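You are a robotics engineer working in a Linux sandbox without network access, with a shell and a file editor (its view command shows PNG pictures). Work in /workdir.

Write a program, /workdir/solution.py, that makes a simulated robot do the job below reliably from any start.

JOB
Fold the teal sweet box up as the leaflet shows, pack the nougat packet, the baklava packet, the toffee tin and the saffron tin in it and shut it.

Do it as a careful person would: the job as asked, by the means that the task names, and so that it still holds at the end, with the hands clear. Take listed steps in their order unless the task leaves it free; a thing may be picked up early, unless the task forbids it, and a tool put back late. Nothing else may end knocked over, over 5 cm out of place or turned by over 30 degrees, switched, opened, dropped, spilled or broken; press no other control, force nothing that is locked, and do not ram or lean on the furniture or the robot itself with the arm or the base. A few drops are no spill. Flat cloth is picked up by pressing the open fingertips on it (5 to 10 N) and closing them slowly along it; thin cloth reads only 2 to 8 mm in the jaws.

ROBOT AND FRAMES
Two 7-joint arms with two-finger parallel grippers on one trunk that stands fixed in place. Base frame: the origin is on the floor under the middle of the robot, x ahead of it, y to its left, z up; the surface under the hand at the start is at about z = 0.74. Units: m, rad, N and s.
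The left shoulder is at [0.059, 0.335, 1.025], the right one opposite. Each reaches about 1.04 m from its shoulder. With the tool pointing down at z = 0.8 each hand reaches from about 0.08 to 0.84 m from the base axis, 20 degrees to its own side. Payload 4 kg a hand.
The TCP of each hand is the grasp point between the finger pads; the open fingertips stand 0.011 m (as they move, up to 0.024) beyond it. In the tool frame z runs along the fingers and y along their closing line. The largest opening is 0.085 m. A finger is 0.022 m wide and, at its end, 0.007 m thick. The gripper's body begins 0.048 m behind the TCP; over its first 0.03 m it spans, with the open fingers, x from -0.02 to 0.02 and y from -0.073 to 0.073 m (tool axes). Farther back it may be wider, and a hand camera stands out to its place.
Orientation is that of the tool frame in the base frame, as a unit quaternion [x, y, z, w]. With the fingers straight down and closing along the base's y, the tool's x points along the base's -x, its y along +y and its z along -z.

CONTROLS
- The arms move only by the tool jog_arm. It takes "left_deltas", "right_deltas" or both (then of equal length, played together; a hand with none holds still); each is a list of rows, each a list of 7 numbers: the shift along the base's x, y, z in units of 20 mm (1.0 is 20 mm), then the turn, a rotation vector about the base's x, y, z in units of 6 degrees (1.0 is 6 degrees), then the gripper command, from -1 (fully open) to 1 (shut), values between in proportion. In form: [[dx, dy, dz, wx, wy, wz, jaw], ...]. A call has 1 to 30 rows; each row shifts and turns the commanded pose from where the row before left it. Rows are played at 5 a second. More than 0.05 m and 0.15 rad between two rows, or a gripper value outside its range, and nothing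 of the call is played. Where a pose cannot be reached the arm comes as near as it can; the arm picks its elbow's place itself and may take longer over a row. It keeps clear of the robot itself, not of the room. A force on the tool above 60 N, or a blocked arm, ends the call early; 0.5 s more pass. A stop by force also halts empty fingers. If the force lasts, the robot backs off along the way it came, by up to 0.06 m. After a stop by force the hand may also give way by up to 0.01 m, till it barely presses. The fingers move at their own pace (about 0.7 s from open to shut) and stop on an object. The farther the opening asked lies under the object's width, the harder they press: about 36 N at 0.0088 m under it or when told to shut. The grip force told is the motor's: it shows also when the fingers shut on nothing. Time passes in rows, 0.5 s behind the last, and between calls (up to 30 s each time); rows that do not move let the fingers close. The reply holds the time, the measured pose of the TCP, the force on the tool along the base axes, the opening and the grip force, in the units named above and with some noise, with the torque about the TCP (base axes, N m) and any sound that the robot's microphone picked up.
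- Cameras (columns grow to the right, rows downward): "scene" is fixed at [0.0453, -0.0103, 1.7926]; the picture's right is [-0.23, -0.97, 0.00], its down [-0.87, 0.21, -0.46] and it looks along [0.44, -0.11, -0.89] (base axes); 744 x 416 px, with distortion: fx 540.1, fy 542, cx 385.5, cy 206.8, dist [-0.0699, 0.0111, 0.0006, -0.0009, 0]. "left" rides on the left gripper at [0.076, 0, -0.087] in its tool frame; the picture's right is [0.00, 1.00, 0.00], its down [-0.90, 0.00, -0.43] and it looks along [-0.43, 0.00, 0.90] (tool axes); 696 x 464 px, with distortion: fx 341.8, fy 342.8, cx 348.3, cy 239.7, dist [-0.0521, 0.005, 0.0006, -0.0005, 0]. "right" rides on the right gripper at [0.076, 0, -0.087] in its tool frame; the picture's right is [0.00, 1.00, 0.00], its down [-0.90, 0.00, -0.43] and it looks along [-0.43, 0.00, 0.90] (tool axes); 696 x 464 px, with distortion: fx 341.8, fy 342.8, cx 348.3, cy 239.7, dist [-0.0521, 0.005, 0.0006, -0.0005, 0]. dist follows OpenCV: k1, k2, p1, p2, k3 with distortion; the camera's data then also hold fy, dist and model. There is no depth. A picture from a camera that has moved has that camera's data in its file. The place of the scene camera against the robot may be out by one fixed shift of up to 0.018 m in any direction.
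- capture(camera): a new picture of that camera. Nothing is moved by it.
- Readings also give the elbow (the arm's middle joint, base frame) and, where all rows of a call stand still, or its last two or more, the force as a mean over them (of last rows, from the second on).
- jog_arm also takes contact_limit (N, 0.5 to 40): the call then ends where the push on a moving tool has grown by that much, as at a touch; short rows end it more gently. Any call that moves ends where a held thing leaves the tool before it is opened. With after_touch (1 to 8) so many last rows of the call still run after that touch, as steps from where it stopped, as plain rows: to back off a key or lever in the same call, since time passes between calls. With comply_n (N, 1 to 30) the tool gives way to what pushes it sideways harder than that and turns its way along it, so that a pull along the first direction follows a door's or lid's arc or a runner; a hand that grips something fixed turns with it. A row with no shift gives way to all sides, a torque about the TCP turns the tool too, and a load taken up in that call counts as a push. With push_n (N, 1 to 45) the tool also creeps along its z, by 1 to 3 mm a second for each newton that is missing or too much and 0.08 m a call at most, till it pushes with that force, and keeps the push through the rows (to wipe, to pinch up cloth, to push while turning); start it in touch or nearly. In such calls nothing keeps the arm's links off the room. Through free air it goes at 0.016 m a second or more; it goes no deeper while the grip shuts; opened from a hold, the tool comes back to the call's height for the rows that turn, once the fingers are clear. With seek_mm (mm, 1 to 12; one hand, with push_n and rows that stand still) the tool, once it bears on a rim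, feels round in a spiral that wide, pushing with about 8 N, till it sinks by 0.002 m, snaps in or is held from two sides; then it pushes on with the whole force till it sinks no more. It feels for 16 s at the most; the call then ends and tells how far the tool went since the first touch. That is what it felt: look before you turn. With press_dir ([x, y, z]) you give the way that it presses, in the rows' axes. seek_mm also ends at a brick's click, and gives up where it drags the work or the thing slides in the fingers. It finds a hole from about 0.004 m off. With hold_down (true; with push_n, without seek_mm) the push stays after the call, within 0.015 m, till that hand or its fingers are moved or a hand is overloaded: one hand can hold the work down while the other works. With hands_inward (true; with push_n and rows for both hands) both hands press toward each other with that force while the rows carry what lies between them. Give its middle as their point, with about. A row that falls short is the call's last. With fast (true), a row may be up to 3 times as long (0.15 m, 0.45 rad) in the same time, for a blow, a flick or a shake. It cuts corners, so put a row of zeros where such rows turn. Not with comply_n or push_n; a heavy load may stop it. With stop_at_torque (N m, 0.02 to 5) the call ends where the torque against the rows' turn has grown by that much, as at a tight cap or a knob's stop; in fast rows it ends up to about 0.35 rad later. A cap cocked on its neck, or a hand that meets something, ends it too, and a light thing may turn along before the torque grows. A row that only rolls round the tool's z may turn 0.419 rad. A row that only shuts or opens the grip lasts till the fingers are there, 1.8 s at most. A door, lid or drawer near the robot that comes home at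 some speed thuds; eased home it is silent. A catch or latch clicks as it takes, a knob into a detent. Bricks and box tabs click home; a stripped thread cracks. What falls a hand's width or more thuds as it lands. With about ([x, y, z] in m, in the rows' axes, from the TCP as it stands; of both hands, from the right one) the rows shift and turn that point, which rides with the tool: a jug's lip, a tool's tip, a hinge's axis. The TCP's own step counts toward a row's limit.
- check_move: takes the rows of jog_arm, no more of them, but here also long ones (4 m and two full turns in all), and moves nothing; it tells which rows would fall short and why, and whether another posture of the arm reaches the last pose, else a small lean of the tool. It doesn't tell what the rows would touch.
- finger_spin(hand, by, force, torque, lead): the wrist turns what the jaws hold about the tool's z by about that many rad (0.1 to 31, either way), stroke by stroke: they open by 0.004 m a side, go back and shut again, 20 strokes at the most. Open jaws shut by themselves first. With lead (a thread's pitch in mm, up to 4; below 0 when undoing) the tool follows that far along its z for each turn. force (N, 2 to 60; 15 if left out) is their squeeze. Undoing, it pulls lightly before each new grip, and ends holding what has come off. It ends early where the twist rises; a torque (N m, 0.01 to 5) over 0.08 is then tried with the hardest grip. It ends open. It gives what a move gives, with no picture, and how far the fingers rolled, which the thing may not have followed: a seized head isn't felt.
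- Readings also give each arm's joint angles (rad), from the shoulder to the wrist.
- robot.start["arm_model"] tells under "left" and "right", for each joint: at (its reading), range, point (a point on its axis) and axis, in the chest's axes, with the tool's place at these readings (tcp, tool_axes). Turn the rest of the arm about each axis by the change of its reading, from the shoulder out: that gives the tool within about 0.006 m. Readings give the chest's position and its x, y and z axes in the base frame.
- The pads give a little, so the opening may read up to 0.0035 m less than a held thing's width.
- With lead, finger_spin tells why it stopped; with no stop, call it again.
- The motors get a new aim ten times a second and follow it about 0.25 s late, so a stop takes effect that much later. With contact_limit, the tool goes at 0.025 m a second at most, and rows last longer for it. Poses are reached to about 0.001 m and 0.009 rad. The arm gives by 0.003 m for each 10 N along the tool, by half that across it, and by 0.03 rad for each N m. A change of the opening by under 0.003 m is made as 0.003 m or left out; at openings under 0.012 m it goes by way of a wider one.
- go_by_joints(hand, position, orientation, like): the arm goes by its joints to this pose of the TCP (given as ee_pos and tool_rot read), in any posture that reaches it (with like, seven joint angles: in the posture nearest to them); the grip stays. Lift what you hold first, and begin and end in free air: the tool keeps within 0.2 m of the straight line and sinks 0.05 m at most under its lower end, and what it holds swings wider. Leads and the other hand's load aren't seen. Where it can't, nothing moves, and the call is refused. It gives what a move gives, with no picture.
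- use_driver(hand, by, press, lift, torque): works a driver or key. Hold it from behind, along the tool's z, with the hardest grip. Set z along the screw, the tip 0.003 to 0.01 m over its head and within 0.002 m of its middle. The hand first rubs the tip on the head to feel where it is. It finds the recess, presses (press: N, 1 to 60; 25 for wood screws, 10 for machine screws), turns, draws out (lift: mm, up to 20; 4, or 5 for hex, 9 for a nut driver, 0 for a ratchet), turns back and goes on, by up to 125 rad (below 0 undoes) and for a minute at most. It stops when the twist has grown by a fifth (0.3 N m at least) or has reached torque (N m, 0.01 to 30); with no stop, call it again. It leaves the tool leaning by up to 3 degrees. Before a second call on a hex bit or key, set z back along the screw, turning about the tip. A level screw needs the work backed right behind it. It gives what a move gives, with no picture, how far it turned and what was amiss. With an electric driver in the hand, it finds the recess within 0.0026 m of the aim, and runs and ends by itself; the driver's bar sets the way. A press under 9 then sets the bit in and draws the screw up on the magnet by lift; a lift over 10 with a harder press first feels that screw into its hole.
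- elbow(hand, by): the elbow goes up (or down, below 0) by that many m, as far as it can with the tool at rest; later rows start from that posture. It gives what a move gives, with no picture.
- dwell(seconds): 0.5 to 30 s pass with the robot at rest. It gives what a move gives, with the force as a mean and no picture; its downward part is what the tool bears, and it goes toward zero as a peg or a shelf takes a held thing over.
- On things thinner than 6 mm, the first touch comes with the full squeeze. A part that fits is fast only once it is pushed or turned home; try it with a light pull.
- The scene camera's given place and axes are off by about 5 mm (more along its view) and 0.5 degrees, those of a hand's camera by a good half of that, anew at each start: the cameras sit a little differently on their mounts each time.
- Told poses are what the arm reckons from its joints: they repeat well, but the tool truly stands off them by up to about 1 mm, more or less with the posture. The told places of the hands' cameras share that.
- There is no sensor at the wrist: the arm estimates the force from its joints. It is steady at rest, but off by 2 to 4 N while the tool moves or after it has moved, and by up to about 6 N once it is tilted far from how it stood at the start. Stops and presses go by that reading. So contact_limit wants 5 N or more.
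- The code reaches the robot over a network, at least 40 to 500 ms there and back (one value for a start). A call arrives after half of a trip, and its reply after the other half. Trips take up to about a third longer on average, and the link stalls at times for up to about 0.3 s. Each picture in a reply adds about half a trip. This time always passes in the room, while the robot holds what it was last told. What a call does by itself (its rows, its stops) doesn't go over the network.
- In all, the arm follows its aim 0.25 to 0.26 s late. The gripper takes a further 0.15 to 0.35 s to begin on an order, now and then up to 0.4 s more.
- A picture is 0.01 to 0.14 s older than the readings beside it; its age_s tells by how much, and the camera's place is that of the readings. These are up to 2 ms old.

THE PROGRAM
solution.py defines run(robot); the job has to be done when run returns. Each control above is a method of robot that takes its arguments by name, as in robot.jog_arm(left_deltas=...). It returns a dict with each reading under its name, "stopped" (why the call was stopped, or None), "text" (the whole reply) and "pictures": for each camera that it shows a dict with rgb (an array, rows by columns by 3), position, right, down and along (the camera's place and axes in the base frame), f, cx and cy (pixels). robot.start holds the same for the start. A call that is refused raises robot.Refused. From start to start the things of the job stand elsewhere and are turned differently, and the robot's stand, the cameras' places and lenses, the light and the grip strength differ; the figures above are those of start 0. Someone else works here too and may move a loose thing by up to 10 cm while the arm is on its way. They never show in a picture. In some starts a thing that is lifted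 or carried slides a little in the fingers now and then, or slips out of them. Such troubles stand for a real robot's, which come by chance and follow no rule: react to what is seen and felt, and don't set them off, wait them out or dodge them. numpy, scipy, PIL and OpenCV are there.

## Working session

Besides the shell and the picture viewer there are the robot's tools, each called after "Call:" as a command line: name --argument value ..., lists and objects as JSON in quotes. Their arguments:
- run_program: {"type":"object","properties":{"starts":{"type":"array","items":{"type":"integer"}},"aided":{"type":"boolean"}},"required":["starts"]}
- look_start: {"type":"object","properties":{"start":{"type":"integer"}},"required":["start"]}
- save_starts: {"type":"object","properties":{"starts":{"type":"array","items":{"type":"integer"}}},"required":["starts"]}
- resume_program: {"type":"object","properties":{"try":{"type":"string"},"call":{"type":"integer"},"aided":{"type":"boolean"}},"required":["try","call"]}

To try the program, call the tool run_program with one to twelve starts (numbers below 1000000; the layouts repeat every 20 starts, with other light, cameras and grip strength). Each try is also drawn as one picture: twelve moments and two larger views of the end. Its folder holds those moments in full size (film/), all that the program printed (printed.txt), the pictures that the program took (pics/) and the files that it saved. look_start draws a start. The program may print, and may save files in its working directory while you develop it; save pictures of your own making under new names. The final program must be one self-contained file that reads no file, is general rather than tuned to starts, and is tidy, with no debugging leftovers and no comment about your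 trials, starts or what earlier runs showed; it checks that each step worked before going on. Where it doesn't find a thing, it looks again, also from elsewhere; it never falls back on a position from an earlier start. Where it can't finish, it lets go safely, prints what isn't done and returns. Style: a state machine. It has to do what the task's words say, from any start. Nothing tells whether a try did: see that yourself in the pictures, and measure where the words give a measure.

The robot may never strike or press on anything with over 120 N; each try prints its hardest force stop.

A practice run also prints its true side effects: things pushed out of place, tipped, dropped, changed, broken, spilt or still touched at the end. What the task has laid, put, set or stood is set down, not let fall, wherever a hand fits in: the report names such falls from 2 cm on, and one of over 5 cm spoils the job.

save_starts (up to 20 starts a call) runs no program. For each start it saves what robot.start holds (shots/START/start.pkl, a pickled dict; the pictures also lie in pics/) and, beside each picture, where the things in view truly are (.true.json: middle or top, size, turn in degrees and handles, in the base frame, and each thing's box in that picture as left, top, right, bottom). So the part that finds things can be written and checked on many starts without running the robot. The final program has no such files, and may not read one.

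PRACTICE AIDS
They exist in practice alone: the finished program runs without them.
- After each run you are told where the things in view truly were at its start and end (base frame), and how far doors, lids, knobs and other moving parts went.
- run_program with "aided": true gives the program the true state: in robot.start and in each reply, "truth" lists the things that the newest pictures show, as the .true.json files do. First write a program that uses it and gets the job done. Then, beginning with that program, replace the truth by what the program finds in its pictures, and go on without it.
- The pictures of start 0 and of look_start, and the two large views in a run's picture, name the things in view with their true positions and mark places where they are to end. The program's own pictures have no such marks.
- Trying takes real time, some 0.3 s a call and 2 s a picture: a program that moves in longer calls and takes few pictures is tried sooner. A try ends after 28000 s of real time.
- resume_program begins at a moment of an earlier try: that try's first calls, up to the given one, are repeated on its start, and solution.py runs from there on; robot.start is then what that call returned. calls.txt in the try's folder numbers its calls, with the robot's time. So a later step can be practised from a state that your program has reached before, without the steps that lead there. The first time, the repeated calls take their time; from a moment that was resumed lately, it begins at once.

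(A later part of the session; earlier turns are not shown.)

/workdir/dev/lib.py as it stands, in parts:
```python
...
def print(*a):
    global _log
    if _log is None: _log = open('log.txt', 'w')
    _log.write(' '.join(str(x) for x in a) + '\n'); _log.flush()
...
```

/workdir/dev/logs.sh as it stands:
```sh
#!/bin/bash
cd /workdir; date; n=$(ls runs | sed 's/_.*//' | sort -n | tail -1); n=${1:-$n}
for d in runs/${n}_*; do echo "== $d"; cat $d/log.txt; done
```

Call:
run_program --starts '[0,8,2,4,5,9]' --aided true

```text
start 0: the program ran to its end; ended at 38 s after 24 calls; force stops 0; side effects: sweet box is still touched; picture: runs/016_start0/film.png
truly, at the start (base frame, m): teal sweet box middle [0.493, -0.027, 0.745], turned 178.0 degrees; nougat packet middle [0.588, 0.276, 0.754], turned -2.0 degrees; teal sweet box inside top [0.493, -0.029, 0.747], turned 178.0 degrees; baklava packet middle [0.361, -0.489, 0.753], turned -121.0 degrees; toffee tin middle [0.412, 0.365, 0.749], turned 15.0 degrees; saffron tin middle [0.612, -0.437, 0.753], turned -107.0 degrees; teal sweet box inner wall middle [0.498, 0.143, 0.745], turned to 0.0 degrees (shut 90.0, open 0.0); teal sweet box wall top middle [0.497, 0.116, 0.745], turned to -0.0 degrees (shut 90.0, open 0.0); teal sweet box front wall middle [0.496, 0.089, 0.745], turned to -0.0 degrees (shut 90.0, open 0.0); teal sweet box left front ear middle [0.617, 0.086, 0.745], turned to -0.0 degrees (shut 90.0, open 0.0); teal sweet box right front ear middle [0.376, 0.094, 0.745], turned to -0.0 degrees (shut 90.0, open 0.0); teal sweet box lid middle [0.486, -0.253, 0.745], turned to 0.0 degrees (shut 90.0, open 0.0); teal sweet box back wall middle [0.489, -0.143, 0.745], turned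 to -0.0 degrees (shut 90.0, open 0.0); teal sweet box left lid wing middle [0.596, -0.26, 0.745], turned to 0.0 degrees (shut 90.0, open 0.0); teal sweet box right lid wing middle [0.375, -0.253, 0.745], turned to 0.0 degrees (shut 90.0, open 0.0); teal sweet box lid flap middle [0.482, -0.359, 0.745], turned to 0.0 degrees (shut 90.0, open 0.0)
truly, at the end (base frame, m): teal sweet box middle [0.492, -0.027, 0.745], turned 178.0 degrees; nougat packet middle [0.588, 0.276, 0.754], turned -2.0 degrees; teal sweet box inside top [0.492, -0.029, 0.747], turned 178.0 degrees; toffee tin middle [0.412, 0.365, 0.749], turned 15.0 degrees; grey work mat middle [0.491, -0.087, 0.742], turned -92.0 degrees; teal sweet box right side middle [0.372, -0.023, 0.747], turned to 2.7 degrees (shut 90.0, open 0.0); teal sweet box left side middle [0.613, -0.031, 0.746], turned to 0.0 degrees (shut 90.0, open 0.0); teal sweet box back wall middle [0.488, -0.143, 0.745], turned to 0.0 degrees (shut 90.0, open 0.0); teal sweet box right front ear middle [0.376, 0.094, 0.747], turned to 0.0 degrees (shut 90.0, open 0.0); teal sweet box left back ear middle [0.609, -0.146, 0.746], turned to 0.0 degrees (shut 90.0, open 0.0); teal sweet box front wall middle [0.496, 0.089, 0.745], turned to 0.0 degrees (shut 90.0, open 0.0); teal sweet box right back ear middle [0.368, -0.138, 0.747], turned to 0.0 degrees (shut 90.0, open 0.0); teal sweet box left front ear middle [0.617, 0.086, 0.746], turned to 0.0 degrees (shut 90.0, open 0.0); teal sweet box wall top middle [0.497, 0.116, 0.745], turned to -0.0 degrees (shut 90.0, open 0.0); teal sweet box inner wall middle [0.498, 0.143, 0.745], turned to -0.0 degrees (shut 90.0, open 0.0); teal sweet box lid middle [0.485, -0.253, 0.745], turned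 to -0.0 degrees (shut 90.0, open 0.0)
truly, parts that move: teal sweet box inner wall turns from 90 (shut) to 0 (open) degrees: 0 at the start, 0 to 0 on the way, -0 at the end; teal sweet box wall top turns from 90 (shut) to 0 (open) degrees: -0 at the start, -0 to -0 on the way, -0 at the end; teal sweet box front wall turns from 90 (shut) to 0 (open) degrees: -0 at the start, -0 to -0 on the way, 0 at the end; teal sweet box left front ear turns from 90 (shut) to 0 (open) degrees: -0 at the start, -0 to -0 on the way, 0 at the end; teal sweet box right front ear turns from 90 (shut) to 0 (open) degrees: -0 at the start, -0 to -0 on the way, 0 at the end; teal sweet box lid turns from 90 (shut) to 0 (open) degrees: 0 at the start, 0 to 0 on the way, -0 at the end; teal sweet box back wall turns from 90 (shut) to 0 (open) degrees: -0 at the start, -0 to -0 on the way, 0 at the end; teal sweet box left lid wing turns from 90 (shut) to 0 (open) degrees: 0 at the start, 0 to 0 on the way, 0 at the end

start 8: the program ran to its end; ended at 36 s after 24 calls; force stops 0; side effects: sweet box is still touched; picture: runs/016_start8/film.png
truly, at the start (base frame, m): teal sweet box middle [0.565, -0.034, 0.745], turned -180.0 degrees; nougat packet middle [0.458, 0.372, 0.75], turned -128.0 degrees; teal sweet box inside top [0.565, -0.035, 0.747], turned -180.0 degrees; baklava packet middle [0.681, -0.492, 0.753], turned -10.0 degrees; toffee tin middle [0.676, 0.264, 0.753], turned -12.0 degrees; saffron tin middle [0.577, -0.496, 0.752], turned 167.0 degrees; teal sweet box lid middle [0.566, -0.26, 0.745], turned to 0.0 degrees (shut 90.0, open 0.0); teal sweet box right lid wing middle [0.455, -0.264, 0.745], turned to 0.0 degrees (shut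 90.0, open 0.0); teal sweet box lid flap middle [0.566, -0.366, 0.745], turned to 0.0 degrees (shut 90.0, open 0.0); teal sweet box back wall middle [0.565, -0.15, 0.745], turned to -0.0 degrees (shut 90.0, open 0.0); teal sweet box right back ear middle [0.445, -0.149, 0.745], turned to 0.0 degrees (shut 90.0, open 0.0); teal sweet box left lid wing middle [0.676, -0.263, 0.745], turned to 0.0 degrees (shut 90.0, open 0.0); teal sweet box right front ear middle [0.444, 0.083, 0.745], turned to -0.0 degrees (shut 90.0, open 0.0); grey work mat middle [0.565, -0.093, 0.742], turned -90.0 degrees; teal sweet box inner wall middle [0.564, 0.136, 0.745], turned to 0.0 degrees (shut 90.0, open 0.0); teal sweet box wall top middle [0.564, 0.109, 0.745], turned to -0.0 degrees (shut 90.0, open 0.0)
truly, at the end (base frame, m): teal sweet box middle [0.565, -0.034, 0.745], turned -180.0 degrees; nougat packet middle [0.458, 0.372, 0.75], turned -128.0 degrees; teal sweet box inside top [0.565, -0.036, 0.747], turned -180.0 degrees; baklava packet middle [0.681, -0.492, 0.753], turned -10.0 degrees; toffee tin middle [0.676, 0.264, 0.753], turned -12.0 degrees; saffron tin middle [0.577, -0.497, 0.752], turned 167.0 degrees; grey work mat middle [0.565, -0.094, 0.742], turned -90.0 degrees; teal sweet box right side middle [0.444, -0.034, 0.747], turned to 2.6 degrees (shut 90.0, open 0.0); teal sweet box left side middle [0.685, -0.034, 0.746], turned to 0.0 degrees (shut 90.0, open 0.0); teal sweet box back wall middle [0.565, -0.15, 0.745], turned to 0.0 degrees (shut 90.0, open 0.0); teal sweet box right front ear middle [0.444, 0.083, 0.747], turned to 0.0 degrees (shut 90.0, open 0.0); teal sweet box left back ear middle [0.685, -0.149, 0.746], turned to 0.0 degrees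 (shut 90.0, open 0.0); teal sweet box front wall middle [0.565, 0.082, 0.745], turned to 0.0 degrees (shut 90.0, open 0.0); teal sweet box right back ear middle [0.444, -0.149, 0.747], turned to 0.0 degrees (shut 90.0, open 0.0); teal sweet box left front ear middle [0.685, 0.084, 0.746], turned to 0.0 degrees (shut 90.0, open 0.0); teal sweet box wall top middle [0.564, 0.109, 0.745], turned to -0.0 degrees (shut 90.0, open 0.0)
truly, parts that move: teal sweet box lid turns from 90 (shut) to 0 (open) degrees: 0 at the start, 0 to 0 on the way, 0 at the end; teal sweet box right lid wing turns from 90 (shut) to 0 (open) degrees: 0 at the start, 0 to 0 on the way, 0 at the end; teal sweet box lid flap turns from 90 (shut) to 0 (open) degrees: 0 at the start, 0 to 0 on the way, 0 at the end; teal sweet box back wall turns from 90 (shut) to 0 (open) degrees: -0 at the start, -0 to -0 on the way, 0 at the end; teal sweet box right back ear turns from 90 (shut) to 0 (open) degrees: 0 at the start, 0 to 0 on the way, 0 at the end; teal sweet box left lid wing turns from 90 (shut) to 0 (open) degrees: 0 at the start, 0 to 0 on the way, 0 at the end; teal sweet box right front ear turns from 90 (shut) to 0 (open) degrees: -0 at the start, -0 to -0 on the way, 0 at the end; teal sweet box inner wall turns from 90 (shut) to 0 (open) degrees: 0 at the start, 0 to 0 on the way, 0 at the end

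start 2: the program ran to its end; ended at 108 s after 47 calls; force stops 0; side effects: sweet box front is still touched; sweet box inner is still touched; picture: runs/016_start2/film.png
truly, at the start (base frame, m): teal sweet box middle [0.506, 0.046, 0.745], turned -179.0 degrees; nougat packet middle [0.618, 0.392, 0.752], turned 2.0 degrees; teal sweet box inside top [0.506, 0.045, 0.747], turned -179.0 degrees; baklava packet middle [0.38, -0.351, 0.754], turned 83.0 degrees; toffee tin middle [0.375, 0.328, 0.753], turned -130.0 degrees; saffron tin middle [0.642, -0.374, 0.753], turned 72.0 degrees; teal sweet box wall top middle [0.503, 0.19, 0.745], turned to -0.0 degrees (shut 90.0, open 0.0); teal sweet box inner wall middle [0.503, 0.217, 0.745], turned to 0.0 degrees (shut 90.0, open 0.0); teal sweet box front wall middle [0.504, 0.162, 0.745], turned to -0.0 degrees (shut 90.0, open 0.0); teal sweet box lid middle [0.511, -0.18, 0.745], turned to 0.0 degrees (shut 90.0, open 0.0); teal sweet box left front ear middle [0.624, 0.166, 0.745], turned to -0.0 degrees (shut 90.0, open 0.0); teal sweet box right front ear middle [0.383, 0.161, 0.745], turned to -0.0 degrees (shut 90.0, open 0.0); teal sweet box lid flap middle [0.513, -0.286, 0.745], turned to 0.0 degrees (shut 90.0, open 0.0); teal sweet box right lid wing middle [0.4, -0.185, 0.745], turned to 0.0 degrees (shut 90.0, open 0.0); teal sweet box left lid wing middle [0.621, -0.181, 0.745], turned to 0.0 degrees (shut 90.0, open 0.0); teal sweet box back wall middle [0.508, -0.069, 0.745], turned to -0.0 degrees (shut 90.0, open 0.0)
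truly, at the end (base frame, m): teal sweet box middle [0.506, 0.045, 0.755], turned -179.0 degrees; nougat packet middle [0.618, 0.393, 0.752], turned 2.0 degrees; teal sweet box inside top [0.506, 0.043, 0.756], turned -179.0 degrees; baklava packet middle [0.38, -0.351, 0.754], turned 83.0 degrees; toffee tin middle [0.376, 0.328, 0.753], turned -130.0 degrees; saffron tin middle [0.642, -0.374, 0.753], turned 72.0 degrees; teal sweet box wall top middle [0.504, 0.131, 0.811], turned to 83.1 degrees (shut 90.0, open 0.0); teal sweet box inner wall middle [0.504, 0.111, 0.794], turned to 50.3 degrees (shut 90.0, open 0.0); teal sweet box front wall middle [0.504, 0.135, 0.787], turned to 86.9 degrees (shut 90.0, open 0.0); teal sweet box left front ear middle [0.572, 0.133, 0.787], turned to 89.4 degrees (shut 90.0, open 0.0); teal sweet box right side middle [0.409, 0.04, 0.779], turned to 88.7 degrees (shut 90.0, open 0.0); teal sweet box left side middle [0.603, 0.045, 0.779], turned to 88.7 degrees (shut 90.0, open 0.0); grey work mat middle [0.507, -0.013, 0.742], turned -89.0 degrees; teal sweet box right back ear middle [0.412, -0.074, 0.769], turned to 0.0 degrees (shut 90.0, open 0.0); teal sweet box left back ear middle [0.606, -0.07, 0.769], turned to 0.0 degrees (shut 90.0, open 0.0); teal sweet box back wall middle [0.509, -0.071, 0.746], turned to 2.4 degrees (shut 90.0, open 0.0)
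truly, parts that move: teal sweet box wall top turns from 90 (shut) to 0 (open) degrees: -0 at the start, -0 to 98.5 on the way, 83.1 at the end; teal sweet box inner wall turns from 90 (shut) to 0 (open) degrees: 0 at the start, 0 to 63.4 on the way, 50.3 at the end; teal sweet box front wall turns from 90 (shut) to 0 (open) degrees: -0 at the start, -0 to 90.9 on the way, 86.9 at the end; teal sweet box lid turns from 90 (shut) to 0 (open) degrees: 0 at the start, 0 to 0 on the way, 0 at the end; teal sweet box left front ear turns from 90 (shut) to 0 (open) degrees: -0 at the start, -0 to 137.8 on the way, 89.4 at the end; teal sweet box right front ear turns from 90 (shut) to 0 (open) degrees: -0 at the start, -0 to 140.5 on the way, 89.4 at the end; teal sweet box lid flap turns from 90 (shut) to 0 (open) degrees: 0 at the start, 0 to 0 on the way, 0 at the end; teal sweet box right lid wing turns from 90 (shut) to 0 (open) degrees: 0 at the start, 0 to 0 on the way, 0 at the end

start 4: the program ran to its end; ended at 108 s after 50 calls; force stops 0; side effects: none; picture: runs/016_start4/film.png
truly, at the start (base frame, m): teal sweet box middle [0.447, 0.043, 0.745], turned 180.0 degrees; nougat packet middle [0.382, 0.391, 0.753], turned -159.0 degrees; teal sweet box inside top [0.447, 0.042, 0.747], turned 180.0 degrees; baklava packet middle [0.491, -0.435, 0.752], turned 58.0 degrees; toffee tin middle [0.503, 0.393, 0.752], turned -148.0 degrees; saffron tin middle [0.401, -0.362, 0.753], turned 63.0 degrees; teal sweet box lid middle [0.446, -0.183, 0.745], turned to 0.0 degrees (shut 90.0, open 0.0); teal sweet box left lid wing middle [0.557, -0.187, 0.745], turned to 0.0 degrees (shut 90.0, open 0.0); teal sweet box lid flap middle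 [0.446, -0.289, 0.745], turned to 0.0 degrees (shut 90.0, open 0.0); teal sweet box wall top middle [0.448, 0.186, 0.745], turned to -0.0 degrees (shut 90.0, open 0.0); teal sweet box inner wall middle [0.448, 0.213, 0.745], turned to 0.0 degrees (shut 90.0, open 0.0); teal sweet box front wall middle [0.448, 0.159, 0.745], turned to -0.0 degrees (shut 90.0, open 0.0); teal sweet box right front ear middle [0.327, 0.161, 0.745], turned to -0.0 degrees (shut 90.0, open 0.0); teal sweet box back wall middle [0.447, -0.073, 0.745], turned to -0.0 degrees (shut 90.0, open 0.0); teal sweet box right lid wing middle [0.335, -0.186, 0.745], turned to 0.0 degrees (shut 90.0, open 0.0); teal sweet box left back ear middle [0.567, -0.073, 0.745], turned to 0.0 degrees (shut 90.0, open 0.0)
truly, at the end (base frame, m): teal sweet box middle [0.426, 0.053, 0.745], turned -180.0 degrees; nougat packet middle [0.382, 0.391, 0.753], turned -159.0 degrees; teal sweet box inside top [0.426, 0.051, 0.747], turned -180.0 degrees; baklava packet middle [0.491, -0.435, 0.752], turned 58.0 degrees; toffee tin middle [0.503, 0.393, 0.752], turned -147.0 degrees; saffron tin middle [0.401, -0.362, 0.753], turned 63.0 degrees; teal sweet box left front ear middle [0.506, 0.151, 0.779], turned to 70.6 degrees (shut 90.0, open 0.0); teal sweet box right front ear middle [0.345, 0.149, 0.779], turned to 73.5 degrees (shut 90.0, open 0.0); teal sweet box left side middle [0.532, 0.054, 0.768], turned to 66.1 degrees (shut 90.0, open 0.0); teal sweet box front wall middle [0.425, 0.168, 0.75], turned to 10.0 degrees (shut 90.0, open 0.0); teal sweet box wall top middle [0.425, 0.194, 0.757], turned to 39.4 degrees (shut 90.0, open 0.0); teal sweet box inner wall middle [0.425, 0.21, 0.779], turned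 to 6.5 degrees (shut 90.0, open 0.0); teal sweet box right side middle [0.32, 0.052, 0.768], turned to 65.6 degrees (shut 90.0, open 0.0); grey work mat middle [0.447, -0.016, 0.742], turned -90.0 degrees; teal sweet box left back ear middle [0.533, -0.061, 0.767], turned to 0.1 degrees (shut 90.0, open 0.0); teal sweet box back wall middle [0.427, -0.063, 0.745], turned to -0.0 degrees (shut 90.0, open 0.0)
truly, parts that move: teal sweet box lid turns from 90 (shut) to 0 (open) degrees: 0 at the start, 0 to 0 on the way, -0 at the end; teal sweet box left lid wing turns from 90 (shut) to 0 (open) degrees: 0 at the start, 0 to 0 on the way, 0 at the end; teal sweet box lid flap turns from 90 (shut) to 0 (open) degrees: 0 at the start, 0 to 0 on the way, 0 at the end; teal sweet box wall top turns from 90 (shut) to 0 (open) degrees: -0 at the start, -0 to 77.5 on the way, 39.4 at the end; teal sweet box inner wall turns from 90 (shut) to 0 (open) degrees: 0 at the start, 0 to 19.9 on the way, 6.5 at the end; teal sweet box front wall turns from 90 (shut) to 0 (open) degrees: -0 at the start, -0 to 44.2 on the way, 10 at the end; teal sweet box right front ear turns from 90 (shut) to 0 (open) degrees: -0 at the start, -0.2 to 138.6 on the way, 73.5 at the end; teal sweet box back wall turns from 90 (shut) to 0 (open) degrees: -0 at the start, -1.6 to 0.2 on the way, -0 at the end

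start 5: the program ran to its end; ended at 95 s after 40 calls; force stops 0; side effects: none; picture: runs/016_start5/film.png
truly, at the start (base frame, m): teal sweet box middle [0.649, 0.129, 0.745], turned 177.0 degrees; nougat packet middle [0.604, 0.545, 0.75], turned 36.0 degrees; teal sweet box inside top [0.649, 0.128, 0.747], turned 177.0 degrees; baklava packet middle [0.61, -0.377, 0.75], turned 9.0 degrees; toffee tin middle [0.731, 0.431, 0.753], turned 42.0 degrees; saffron tin middle [0.658, -0.282, 0.753], turned -64.0 degrees; teal sweet box right front ear middle [0.534, 0.252, 0.745], turned to -0.0 degrees (shut 90.0, open 0.0); teal sweet box right side middle [0.528, 0.135, 0.745], turned to 0.0 degrees (shut 90.0, open 0.0); teal sweet box front wall middle [0.654, 0.245, 0.745], turned to -0.0 degrees (shut 90.0, open 0.0); teal sweet box wall top middle [0.655, 0.272, 0.745], turned to -0.0 degrees (shut 90.0, open 0.0); teal sweet box inner wall middle [0.656, 0.299, 0.745], turned to 0.0 degrees (shut 90.0, open 0.0); teal sweet box right lid wing middle [0.528, -0.095, 0.745], turned to 0.0 degrees (shut 90.0, open 0.0); teal sweet box right back ear middle [0.523, 0.019, 0.745], turned to 0.0 degrees (shut 90.0, open 0.0); grey work mat middle [0.646, 0.07, 0.742], turned -93.0 degrees; teal sweet box lid flap middle [0.634, -0.203, 0.745], turned to 0.0 degrees (shut 90.0, open 0.0); teal sweet box lid middle [0.639, -0.097, 0.745], turned to 0.0 degrees (shut 90.0, open 0.0)
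truly, at the end (base frame, m): teal sweet box middle [0.652, 0.128, 0.746], turned 176.0 degrees; nougat packet middle [0.604, 0.545, 0.75], turned 36.0 degrees; teal sweet box inside top [0.652, 0.127, 0.747], turned 176.0 degrees; baklava packet middle [0.61, -0.377, 0.75], turned 9.0 degrees; toffee tin middle [0.732, 0.431, 0.753], turned 42.0 degrees; saffron tin middle [0.658, -0.282, 0.753], turned -64.0 degrees; teal sweet box left front ear middle [0.741, 0.22, 0.779], turned to 70.5 degrees (shut 90.0, open 0.0); teal sweet box front wall middle [0.661, 0.243, 0.751], turned to 12.0 degrees (shut 90.0, open 0.0); teal sweet box wall top middle [0.663, 0.268, 0.758], turned to 42.6 degrees (shut 90.0, open 0.0); teal sweet box left side middle [0.758, 0.12, 0.767], turned to 65.1 degrees (shut 90.0, open 0.0); teal sweet box inner wall middle [0.664, 0.283, 0.781], turned to 3.1 degrees (shut 90.0, open 0.0); teal sweet box right front ear middle [0.577, 0.232, 0.78], turned to 70.6 degrees (shut 90.0, open 0.0); teal sweet box right side middle [0.545, 0.136, 0.767], turned to 62.5 degrees (shut 90.0, open 0.0); grey work mat middle [0.647, 0.07, 0.742], turned -93.0 degrees; teal sweet box right back ear middle [0.536, 0.022, 0.767], turned to 0.0 degrees (shut 90.0, open 0.0); teal sweet box back wall middle [0.643, 0.013, 0.746], turned to -0.0 degrees (shut 90.0, open 0.0)
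truly, parts that move: teal sweet box right front ear turns from 90 (shut) to 0 (open) degrees: -0 at the start, -0 to 139.5 on the way, 70.6 at the end; teal sweet box right side turns from 90 (shut) to 0 (open) degrees: 0 at the start, 0 to 126.5 on the way, 62.5 at the end; teal sweet box front wall turns from 90 (shut) to 0 (open) degrees: -0 at the start, -0 to 41.4 on the way, 12 at the end; teal sweet box wall top turns from 90 (shut) to 0 (open) degrees: -0 at the start, -0 to 83.5 on the way, 42.6 at the end; teal sweet box inner wall turns from 90 (shut) to 0 (open) degrees: 0 at the start, 0 to 16.9 on the way, 3.1 at the end; teal sweet box right lid wing turns from 90 (shut) to 0 (open) degrees: 0 at the start, 0 to 0 on the way, 0 at the end; teal sweet box right back ear turns from 90 (shut) to 0 (open) degrees: 0 at the start, 0 to 0 on the way, 0 at the end; teal sweet box lid flap turns from 90 (shut) to 0 (open) degrees: 0 at the start, 0 to 0 on the way, 0 at the end

start 9: the program ran to its end; ended at 29 s after 13 calls; force stops 0; side effects: sweet box is still touched; picture: runs/016_start9/film.png
truly, at the start (base frame, m): teal sweet box middle [0.493, 0.194, 0.745], turned -177.0 degrees; nougat packet middle [0.433, 0.478, 0.754], turned -38.0 degrees; teal sweet box inside top [0.494, 0.192, 0.747], turned -177.0 degrees; baklava packet middle [0.39, -0.247, 0.754], turned -143.0 degrees; toffee tin middle [0.608, 0.481, 0.753], turned 85.0 degrees; saffron tin middle [0.585, -0.336, 0.749], turned -106.0 degrees; teal sweet box right lid wing middle [0.394, -0.041, 0.745], turned to 0.0 degrees (shut 90.0, open 0.0); teal sweet box right back ear middle [0.379, 0.073, 0.745], turned to 0.0 degrees (shut 90.0,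 open 0.0); teal sweet box lid middle [0.504, -0.032, 0.745], turned to 0.0 degrees (shut 90.0, open 0.0); teal sweet box inner wall middle [0.485, 0.363, 0.745], turned to 0.0 degrees (shut 90.0, open 0.0); teal sweet box wall top middle [0.487, 0.337, 0.745], turned to -0.0 degrees (shut 90.0, open 0.0); teal sweet box back wall middle [0.499, 0.078, 0.745], turned to -0.0 degrees (shut 90.0, open 0.0); teal sweet box front wall middle [0.488, 0.309, 0.745], turned to -0.0 degrees (shut 90.0, open 0.0); teal sweet box lid flap middle [0.509, -0.138, 0.745], turned to 0.0 degrees (shut 90.0, open 0.0); teal sweet box right front ear middle [0.367, 0.305, 0.745], turned to -0.0 degrees (shut 90.0, open 0.0); grey work mat middle [0.496, 0.134, 0.742], turned -87.0 degrees
truly, at the end (base frame, m): teal sweet box middle [0.495, 0.194, 0.745], turned -178.0 degrees; nougat packet middle [0.433, 0.478, 0.754], turned -38.0 degrees; teal sweet box inside top [0.495, 0.192, 0.747], turned -178.0 degrees; toffee tin middle [0.608, 0.481, 0.753], turned 85.0 degrees; saffron tin middle [0.585, -0.336, 0.749], turned -106.0 degrees; grey work mat middle [0.496, 0.134, 0.742], turned -87.0 degrees; teal sweet box right side middle [0.374, 0.19, 0.745], turned to 0.0 degrees (shut 90.0, open 0.0); teal sweet box left side middle [0.615, 0.199, 0.745], turned to 0.0 degrees (shut 90.0, open 0.0); teal sweet box back wall middle [0.499, 0.078, 0.745], turned to 0.0 degrees (shut 90.0, open 0.0); teal sweet box right front ear middle [0.37, 0.307, 0.746], turned to 0.0 degrees (shut 90.0, open 0.0); teal sweet box left back ear middle [0.619, 0.084, 0.745], turned to 0.0 degrees (shut 90.0, open 0.0); teal sweet box front wall middle [0.49, 0.31, 0.746], turned to 0.0 degrees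 (shut 90.0, open 0.0); teal sweet box right back ear middle [0.379, 0.074, 0.745], turned to 0.0 degrees (shut 90.0, open 0.0); teal sweet box left front ear middle [0.611, 0.316, 0.746], turned to 0.0 degrees (shut 90.0, open 0.0); teal sweet box wall top middle [0.489, 0.337, 0.746], turned to -0.0 degrees (shut 90.0, open 0.0); teal sweet box inner wall middle [0.488, 0.364, 0.746], turned to -0.0 degrees (shut 90.0, open 0.0)
truly, parts that move: teal sweet box right lid wing turns from 90 (shut) to 0 (open) degrees: 0 at the start, 0 to 0 on the way, 0 at the end; teal sweet box right back ear turns from 90 (shut) to 0 (open) degrees: 0 at the start, 0 to 0 on the way, 0 at the end; teal sweet box lid turns from 90 (shut) to 0 (open) degrees: 0 at the start, 0 to 0 on the way, 0 at the end; teal sweet box inner wall turns from 90 (shut) to 0 (open) degrees: 0 at the start, 0 to 0 on the way, -0 at the end; teal sweet box wall top turns from 90 (shut) to 0 (open) degrees: -0 at the start, -0 to -0 on the way, -0 at the end; teal sweet box back wall turns from 90 (shut) to 0 (open) degrees: -0 at the start, -0 to -0 on the way, 0 at the end; teal sweet box front wall turns from 90 (shut) to 0 (open) degrees: -0 at the start, -0 to -0 on the way, 0 at the end; teal sweet box lid flap turns from 90 (shut) to 0 (open) degrees: 0 at the start, 0 to 0 on the way, 0 at the end
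```

```bash
cd /workdir/dev; ./logs.sh 016
```

```text
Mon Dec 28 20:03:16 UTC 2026
== runs/016_start0
4:3.2,z2.7,g7.3,F8.6/-0.3 8:6.4,z5.2,g7.2,F9.2/0.1 10:8.8,z7.5,g7.3,F8.5/0.1 13:-0.0,z11.7,g0.7,F-0.9/-0.2 16:-0.0,z13.5,g0.4,F-1.8/0.7 18:-0.0,z15.2,g0.3,F-1.8/-0.2 20:0.0,z17.1,g0.7,F-1.8/-0.2 23:0.0,z18.7,g0.3,F-1.9/-0.2 27:0.0,z21.0,g0.8,F-1.3/-0.4 32:0.0,z24.3,g0.6,F-0.5/0.3 38:0.0,z27.5,g0.7,F-1.1/0.8
side-1 z0 0.1 give 0.7 t26 l -140,19,29 d-1,1,0 F1,1,1 r 40,-13,7 d11,3,21 F6,1,29  
side-1 z0 -0.1 give 0.0 t31 l -139,20,28 d0,1,0 F0,0,2 r 40,-13,7 d11,3,21 F6,1,27  
side-1 z0 -0.0 give 0.4 t37 l -138,20,27 d0,1,-1 F1,0,1 r 40,-13,7 d12,3,21 F7,0,26 rs=3 
gave up
== runs/016_start2
side-1 z0 -0.7 give -0.6 t16 l -139,18,29 d1,0,1 F1,0,-1 r 40,-12,7 d11,4,21 F3,2,26  
side-1 z0 0.1 give 9.1 t22 l -148,18,27 d-9,-1,-1 F-13,0,1 r 40,-13,7 d11,4,22 F5,2,25 rs=33 
 over t25 l -87,17,26 d-3,-1,0 F-7,-1,1 rs=133 
side1 z0 -0.7 give 10.4 t33 l 147,18,29 d10,0,7 F15,-2,4 r -43,-13,6 d0,4,17 F-8,-5,31 ls=35 rs=67 
 over t36 l 88,18,28 d4,0,3 F6,0,0 ls=130 
ear11 t42 l 66,61,15 d0,0,1 F0,0,0 lfe=138 ls=62 
ear-11 t51 l -66,60,14 d0,-1,1 F0,1,-1 lfe=71 rfe=140 
front z0 -0.8 give 8.7 t60 l -20,190,30 d2,9,0 F1,11,2 r -43,-13,6 d4,1,17 F-5,-7,29 wt=12 iw=12 fw=6 rfe=72 rs=64 
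 crease t61 l -20,171,45 d0,6,2 F-2,9,6 wt=44 iw=19 fw=0 
 up t67 l -19,95,66 d1,1,2 F-1,3,4 wt=38 iw=13 fw=75 lfe=86 rfe=85 
 rest t69 l -19,162,32 d1,0,0 F0,-2,-1 wt=20 iw=6 fw=35 lfe=71 rfe=72 
pinch -1 -20.0 t74 l 25,163,33 d0,0,1 F0,-2,1 r -95,-25,19 d3,2,6 F3,-1,7 g2.7 fw=32 rfe=84 rs=89 box2,0,0,0
 hook t78 l 27,56,64 d2,3,5 F-1,6,5 r -95,-25,19 d3,1,6 F3,-1,7 g2.7 wt=56 iw=16 fw=91 lfe=123 rfe=95 ls=67 box2,0,0,0
near free t80 l 27,54,64 d2,1,5 F0,4,4  box2,-1,0,0
pinch 1 -20.0 t85 l 26,53,62 d1,0,3 F0,3,3 r 98,-55,19 d2,0,1 F3,-1,-2 g3.2 wt=59 lfe=90 rfe=94 ls=90 rs=86 box1,-2,0,0
 down t86 l 27,48,44 d2,-1,4 F-1,2,3 r 98,-55,19 d2,0,1 F3,-1,-1 g3.2 wt=88 rs=90 box1,-2,0,0
far free t90 l 27,48,43 d2,-1,3 F-1,2,2  box1,-2,0,0
 over t95 l 26,48,43 d1,-1,3 F0,1,2 r -59,72,56 d0,0,1 F0,1,-3 g54.5 wt=91 iw=14 box1,-2,0,0
 touch t97 l 26,48,43 d1,-1,3 F-1,1,2 r -58,70,41 d0,-1,0 F-2,0,-1 g54.5  box1,-2,0,0
 both t99 l 27,50,35 d2,-2,7 F-2,-1,9 r -60,72,32 d-1,0,1 F-1,-2,-1 g44.4 wt=98 iw=22 rfe=92 box1,-2,0,0
 bite t101 l 25,45,80 d0,0,0 F-1,-1,0 r -59,84,24 d1,-1,6 F-2,-5,8 g20.4 iw=62 fw=89 rfe=90 
 shut 21.2 t103 r -59,85,24 d1,-3,7 F-3,-9,10 g20.0  
free t107 STOP in row 5 (right hand): the arm was blocked (hand on  r -65,73,48 d0,0,0 F1,0,-6 g30.8 wt=83 iw=50 fw=87 bw=2 box-4,-3,0,5
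end t107 STOP in row 5 (right hand): the arm was blocked (hand on  l 25,46,95 d0,0,0 F-1,0,0 r -65,73,48 d0,0,0 F1,0,-6 g30.8  box-5,-3,0,5
== runs/016_start4
side-1 z0 -0.8 give -0.0 t15 l -139,19,27 d0,0,0 F-1,0,-1 r 39,-12,6 d9,4,20 F4,-2,29  
side-1 z0 -0.1 give -0.1 t21 l -138,19,27 d0,0,0 F-1,0,-2 r 39,-12,6 d10,4,20 F4,-2,29  
side-1 z0 -0.1 give 11.1 t28 l -149,18,25 d-11,0,-2 F-17,-2,2 r 39,-12,6 d10,4,20 F4,-1,28 rs=31 
 over t31 l -88,18,24 d-4,0,-1 F-8,-1,1 rs=134 
side1 z0 -0.8 give 10.3 t39 l 147,20,26 d10,1,5 F15,-1,3 r -44,-14,6 d-1,2,15 F-8,-5,30 ls=34 rs=68 
 over t42 l 87,19,26 d3,1,2 F6,1,2 ls=132 
ear11 t49 l 66,60,13 d0,0,0 F-3,1,1 ls=63 lfe=140 
ear-11 t58 l -65,61,13 d1,1,0 F0,1,0 rfe=139 rs=65 lfe=71 
front z0 -1.1 give 8.6 t66 l -20,190,29 d2,9,0 F0,13,2 r -43,-14,6 d2,0,15 F-3,-9,29 wt=12 iw=12 fw=6 rfe=73 
 crease t67 l -19,172,44 d1,6,2 F-2,9,7 wt=42 iw=20 fw=0 
 up t72 l -19,96,64 d1,2,0 F-3,4,3 wt=78 iw=18 fw=44 rfe=82 lfe=84 
 rest t74 l -18,163,31 d2,1,-1 F-2,-2,3 wt=39 iw=8 fw=18 rfe=73 lfe=71 
pinch -1 -20.0 t79 l 26,163,31 d1,1,-1 F-1,2,2 r -96,-26,19 d1,1,5 F-2,-1,11 g3.2 wt=41 fw=13 rs=89 
 hook t82 l 27,53,59 d2,0,0 F-2,1,3 r -96,-26,19 d2,1,5 F0,0,11 g2.7 iw=6 box2,-1,0,0
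near free t84 l 26,53,58 d1,0,-1 F-1,1,2 rs=68 box5,-2,0,0
pinch 1 -20.0 t89 l 26,53,58 d1,0,-1 F-2,1,1 r 96,-55,20 d-1,0,2 F-1,-2,1 g2.7 fw=9 ls=89 
 down t90 l 26,50,39 d1,1,-1 F-1,0,2 r 96,-55,20 d-1,0,2 F-1,-2,1 g2.7  
far free t93 l 26,50,39 d1,1,-1 F-1,0,2 fw=13 ls=66 box-5,-2,0,0
 over t97 l 26,50,39 d1,1,-1 F-1,-1,1 r -58,72,57 d0,1,1 F-2,0,0 g54.4  box-5,-2,0,0
 touch t99 l 26,50,38 d1,1,-2 F-1,-1,-1 r -53,76,51 d5,5,10 F5,2,14 g55.2 rfe=67 rs=76 box-5,-2,0,0
 both t100 l 27,53,27 d2,1,-1 F-2,2,2 r -55,76,40 d4,4,9 F2,1,15 g45.6 fw=1 bw=-2 rs=92 box-14,-5,2,1
 bite t102 STOP in row 4 (left hand): the arm was blocked (hand on t l 21,57,41 d0,0,0 F-1,1,1 r -51,90,49 d0,0,0 F-1,-2,1 g17.2 fw=10 bw=0 rs=68 box-14,-5,2,0
 shut 22.3 t104 r -65,93,20 d-5,5,3 F-6,0,1 g2.7 rfe=92 rs=70 box-26,8,1,0
free t107 r -63,91,91 d-3,3,1 F-2,-1,-2 g30.0 rfe=74 rs=66 box-26,8,1,0
end t107 l 18,58,39 d-2,0,-2 F-1,0,0 r -63,91,91 d-3,3,1 F-2,-1,-2 g30.0  box-26,8,1,0
== runs/016_start5
side-1 z0 -0.6 give -0.0 t15 l -139,19,29 d0,1,1 F0,0,0 r 39,-12,7 d11,5,23 F9,3,17  
side-1 z0 0.0 give -0.5 t21 l -138,19,29 d1,0,1 F-1,0,0 r 39,-13,7 d10,4,23 F8,2,18  
side-1 z0 -0.1 give 10.6 t27 l -149,18,25 d-11,-1,-2 F-16,2,2 r 39,-12,7 d11,4,23 F8,1,18 rs=31 
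 over t30 l -88,17,24 d-4,-1,0 F-8,-1,2 rs=126 box4,-1,0,0
side1 z0 -0.6 give 9.8 t38 l 146,19,31 d10,0,11 F15,1,5 r -46,-12,7 d-2,5,19 F-11,-5,24 rs=62 ls=38 
 over t41 l 86,18,30 d2,0,4 F5,1,2 ls=131 
ear11 t48 l 67,59,13 d1,-1,0 F0,2,2 ls=61 lfe=140 
ear-11 t56 l -66,61,14 d0,0,0 F-1,2,2 rfe=140 rs=60 lfe=71 
front z0 -0.7 give 10.1 t64 l -20,192,30 d2,10,2 F2,10,3 r -46,-13,6 d2,2,20 F-7,-6,23 rfe=71 fw=8 wt=11 iw=10 
 crease t65 l -21,173,44 d-1,8,2 F-1,7,6 fw=0 wt=44 iw=17 
 up t70 l -20,97,65 d0,3,1 F0,4,1 rfe=84 fw=41 wt=84 iw=13 lfe=84 
 rest t73 l -20,162,33 d0,0,1 F-1,1,1 rfe=71 fw=17 wt=42 iw=5 lfe=71 
pinch -1 -20.0 t78 l 25,163,32 d0,0,0 F0,2,0 r -97,-24,21 d2,2,9 F-4,-2,10 g3.1 rs=88 fw=12 wt=46 
 hook t80 l 25,54,60 d0,1,1 F-1,1,-1 r -96,-24,21 d2,2,9 F-3,-2,9 g2.9 wt=43 iw=3 
near free t83 l 25,54,59 d0,1,0 F0,1,0 rs=63 box8,-2,0,0
pinch 1 -35.0 t87 l 25,54,60 d0,1,1 F-1,2,0 r 96,-54,19 d-1,1,1 F2,1,1 g3.1 fw=8 ls=89 box-1,-2,0,0
 down t89 l 24,49,40 d-1,0,0 F-1,1,1 r 96,-55,19 d0,0,1 F1,1,1 g3.1  box-1,-2,0,0
far free t91 l 24,49,41 d-1,0,1 F0,1,0 fw=12 ls=65 box-7,-2,0,0
   NOTE right hand out of reach, approached as far as the arm can: row 14 (row 14: the arm would meet the other arm; short by 0.014 m and 0.105 rad)
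SHORT t95 l 24,49,41 d-1,0,1 F0,2,0 r -49,28,94 d0,0,0 F-1,-1,-1 g54.1  box-7,-2,0,0
[0.192, 1.082, 0.312, 0.908, -0.607, 1.319, 0.234] [1.012, 1.018, 0.499, 0.922, -0.25, 0.99, -1.066]
gave up
== runs/016_start8
4:3.7,z3.0,g7.6,F10.4/-1.3 8:7.2,z6.0,g7.6,F9.4/-2.4 10:8.9,z7.5,g7.6,F9.6/-3.2 13:10.9,z9.2,g7.6,F9.6/-3.8 16:12.3,z10.3,g7.8,F9.4/-3.8 18:0.0,z16.1,g0.1,F-1.1/0.7 20:0.0,z18.1,g0.4,F-0.7/0.5 23:0.0,z19.8,g-0.1,F-0.1/-0.2 27:0.0,z22.1,g0.3,F-0.5/-1.3 32:0.0,z25.1,g-0.0,F0.2/-1.8 38:0.0,z28.8,g0.7,F-0.3/-2.0
side-1 z0 -0.6 give 0.7 t24 l -140,19,28 d-1,0,1 F0,0,-2 r 39,-12,6 d12,3,21 F6,3,26  
side-1 z0 -0.0 give -0.2 t30 l -139,19,28 d0,0,1 F0,-1,-2 r 40,-12,6 d12,3,21 F6,3,26  
side-1 z0 0.1 give 0.1 t35 l -138,20,28 d0,1,1 F1,0,-2 r 39,-13,6 d12,3,22 F5,3,27 rs=3 
gave up
== runs/016_start9
side-1 z0 -0.6 give -0.3 t16 l -139,19,29 d0,1,1 F2,1,-1 r 39,-12,7 d9,5,22 F2,0,24  
side-1 z0 -0.0 give -0.7 t22 l -138,19,28 d1,0,0 F1,0,0 r 39,-12,7 d9,6,22 F4,1,23  
side-1 z0 -0.2 give -0.4 t28 l -137,19,28 d0,1,0 F0,1,-2 r 39,-12,7 d9,5,23 F4,0,25  
gave up
```

```bash
cd /workdir/runs/016_start2; ls pics | tr '\n' ' '; tail -16 calls.txt | cut -c1-150; grep -a -o "stopped.\{0,200\}" printed.txt | tail -2; python3 - <<'E'
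import glob,cv2,numpy as np
f=sorted(glob.glob('pics/*_right.png'))[-3:]+sorted(glob.glob('pics/*_left.png'))[-2:-1]
print(f)
im=[cv2.imread(x) for x in f]
cv2.imwrite('/workdir/tmp/a.png',np.vstack([np.hstack(im[:2]),np.hstack(im[2:])]))
E
```

```text
000_left.json 000_left.png 000_right.json 000_right.png 000_scene.json 000_scene.png 004_scene.json 004_scene.png 028_scene.json 028_scene.png 050_left.json 050_left.png 053_right.json 053_right.png 058_right.json 058_right.png 060_right.json 060_right.png 063_left.json 063_left.png 064_scene.json 064_scene.png 32 82.4 s jog_arm
33 84.7 s jog_arm
34 86.3 s jog_arm
35 89.8 s jog_arm
36 90.1 s capture
37 95.4 s jog_arm
38 95.7 s capture
39 97.1 s jog_arm
40 98.7 s jog_arm
41 101.0 s jog_arm
42 101.3 s capture
43 103.1 s jog_arm
44 103.5 s capture
45 106.7 s jog_arm
46 107.0 s capture
47 107.5 s capture
['pics/053_right.png', 'pics/058_right.png', 'pics/060_right.png', 'pics/050_left.png']
```

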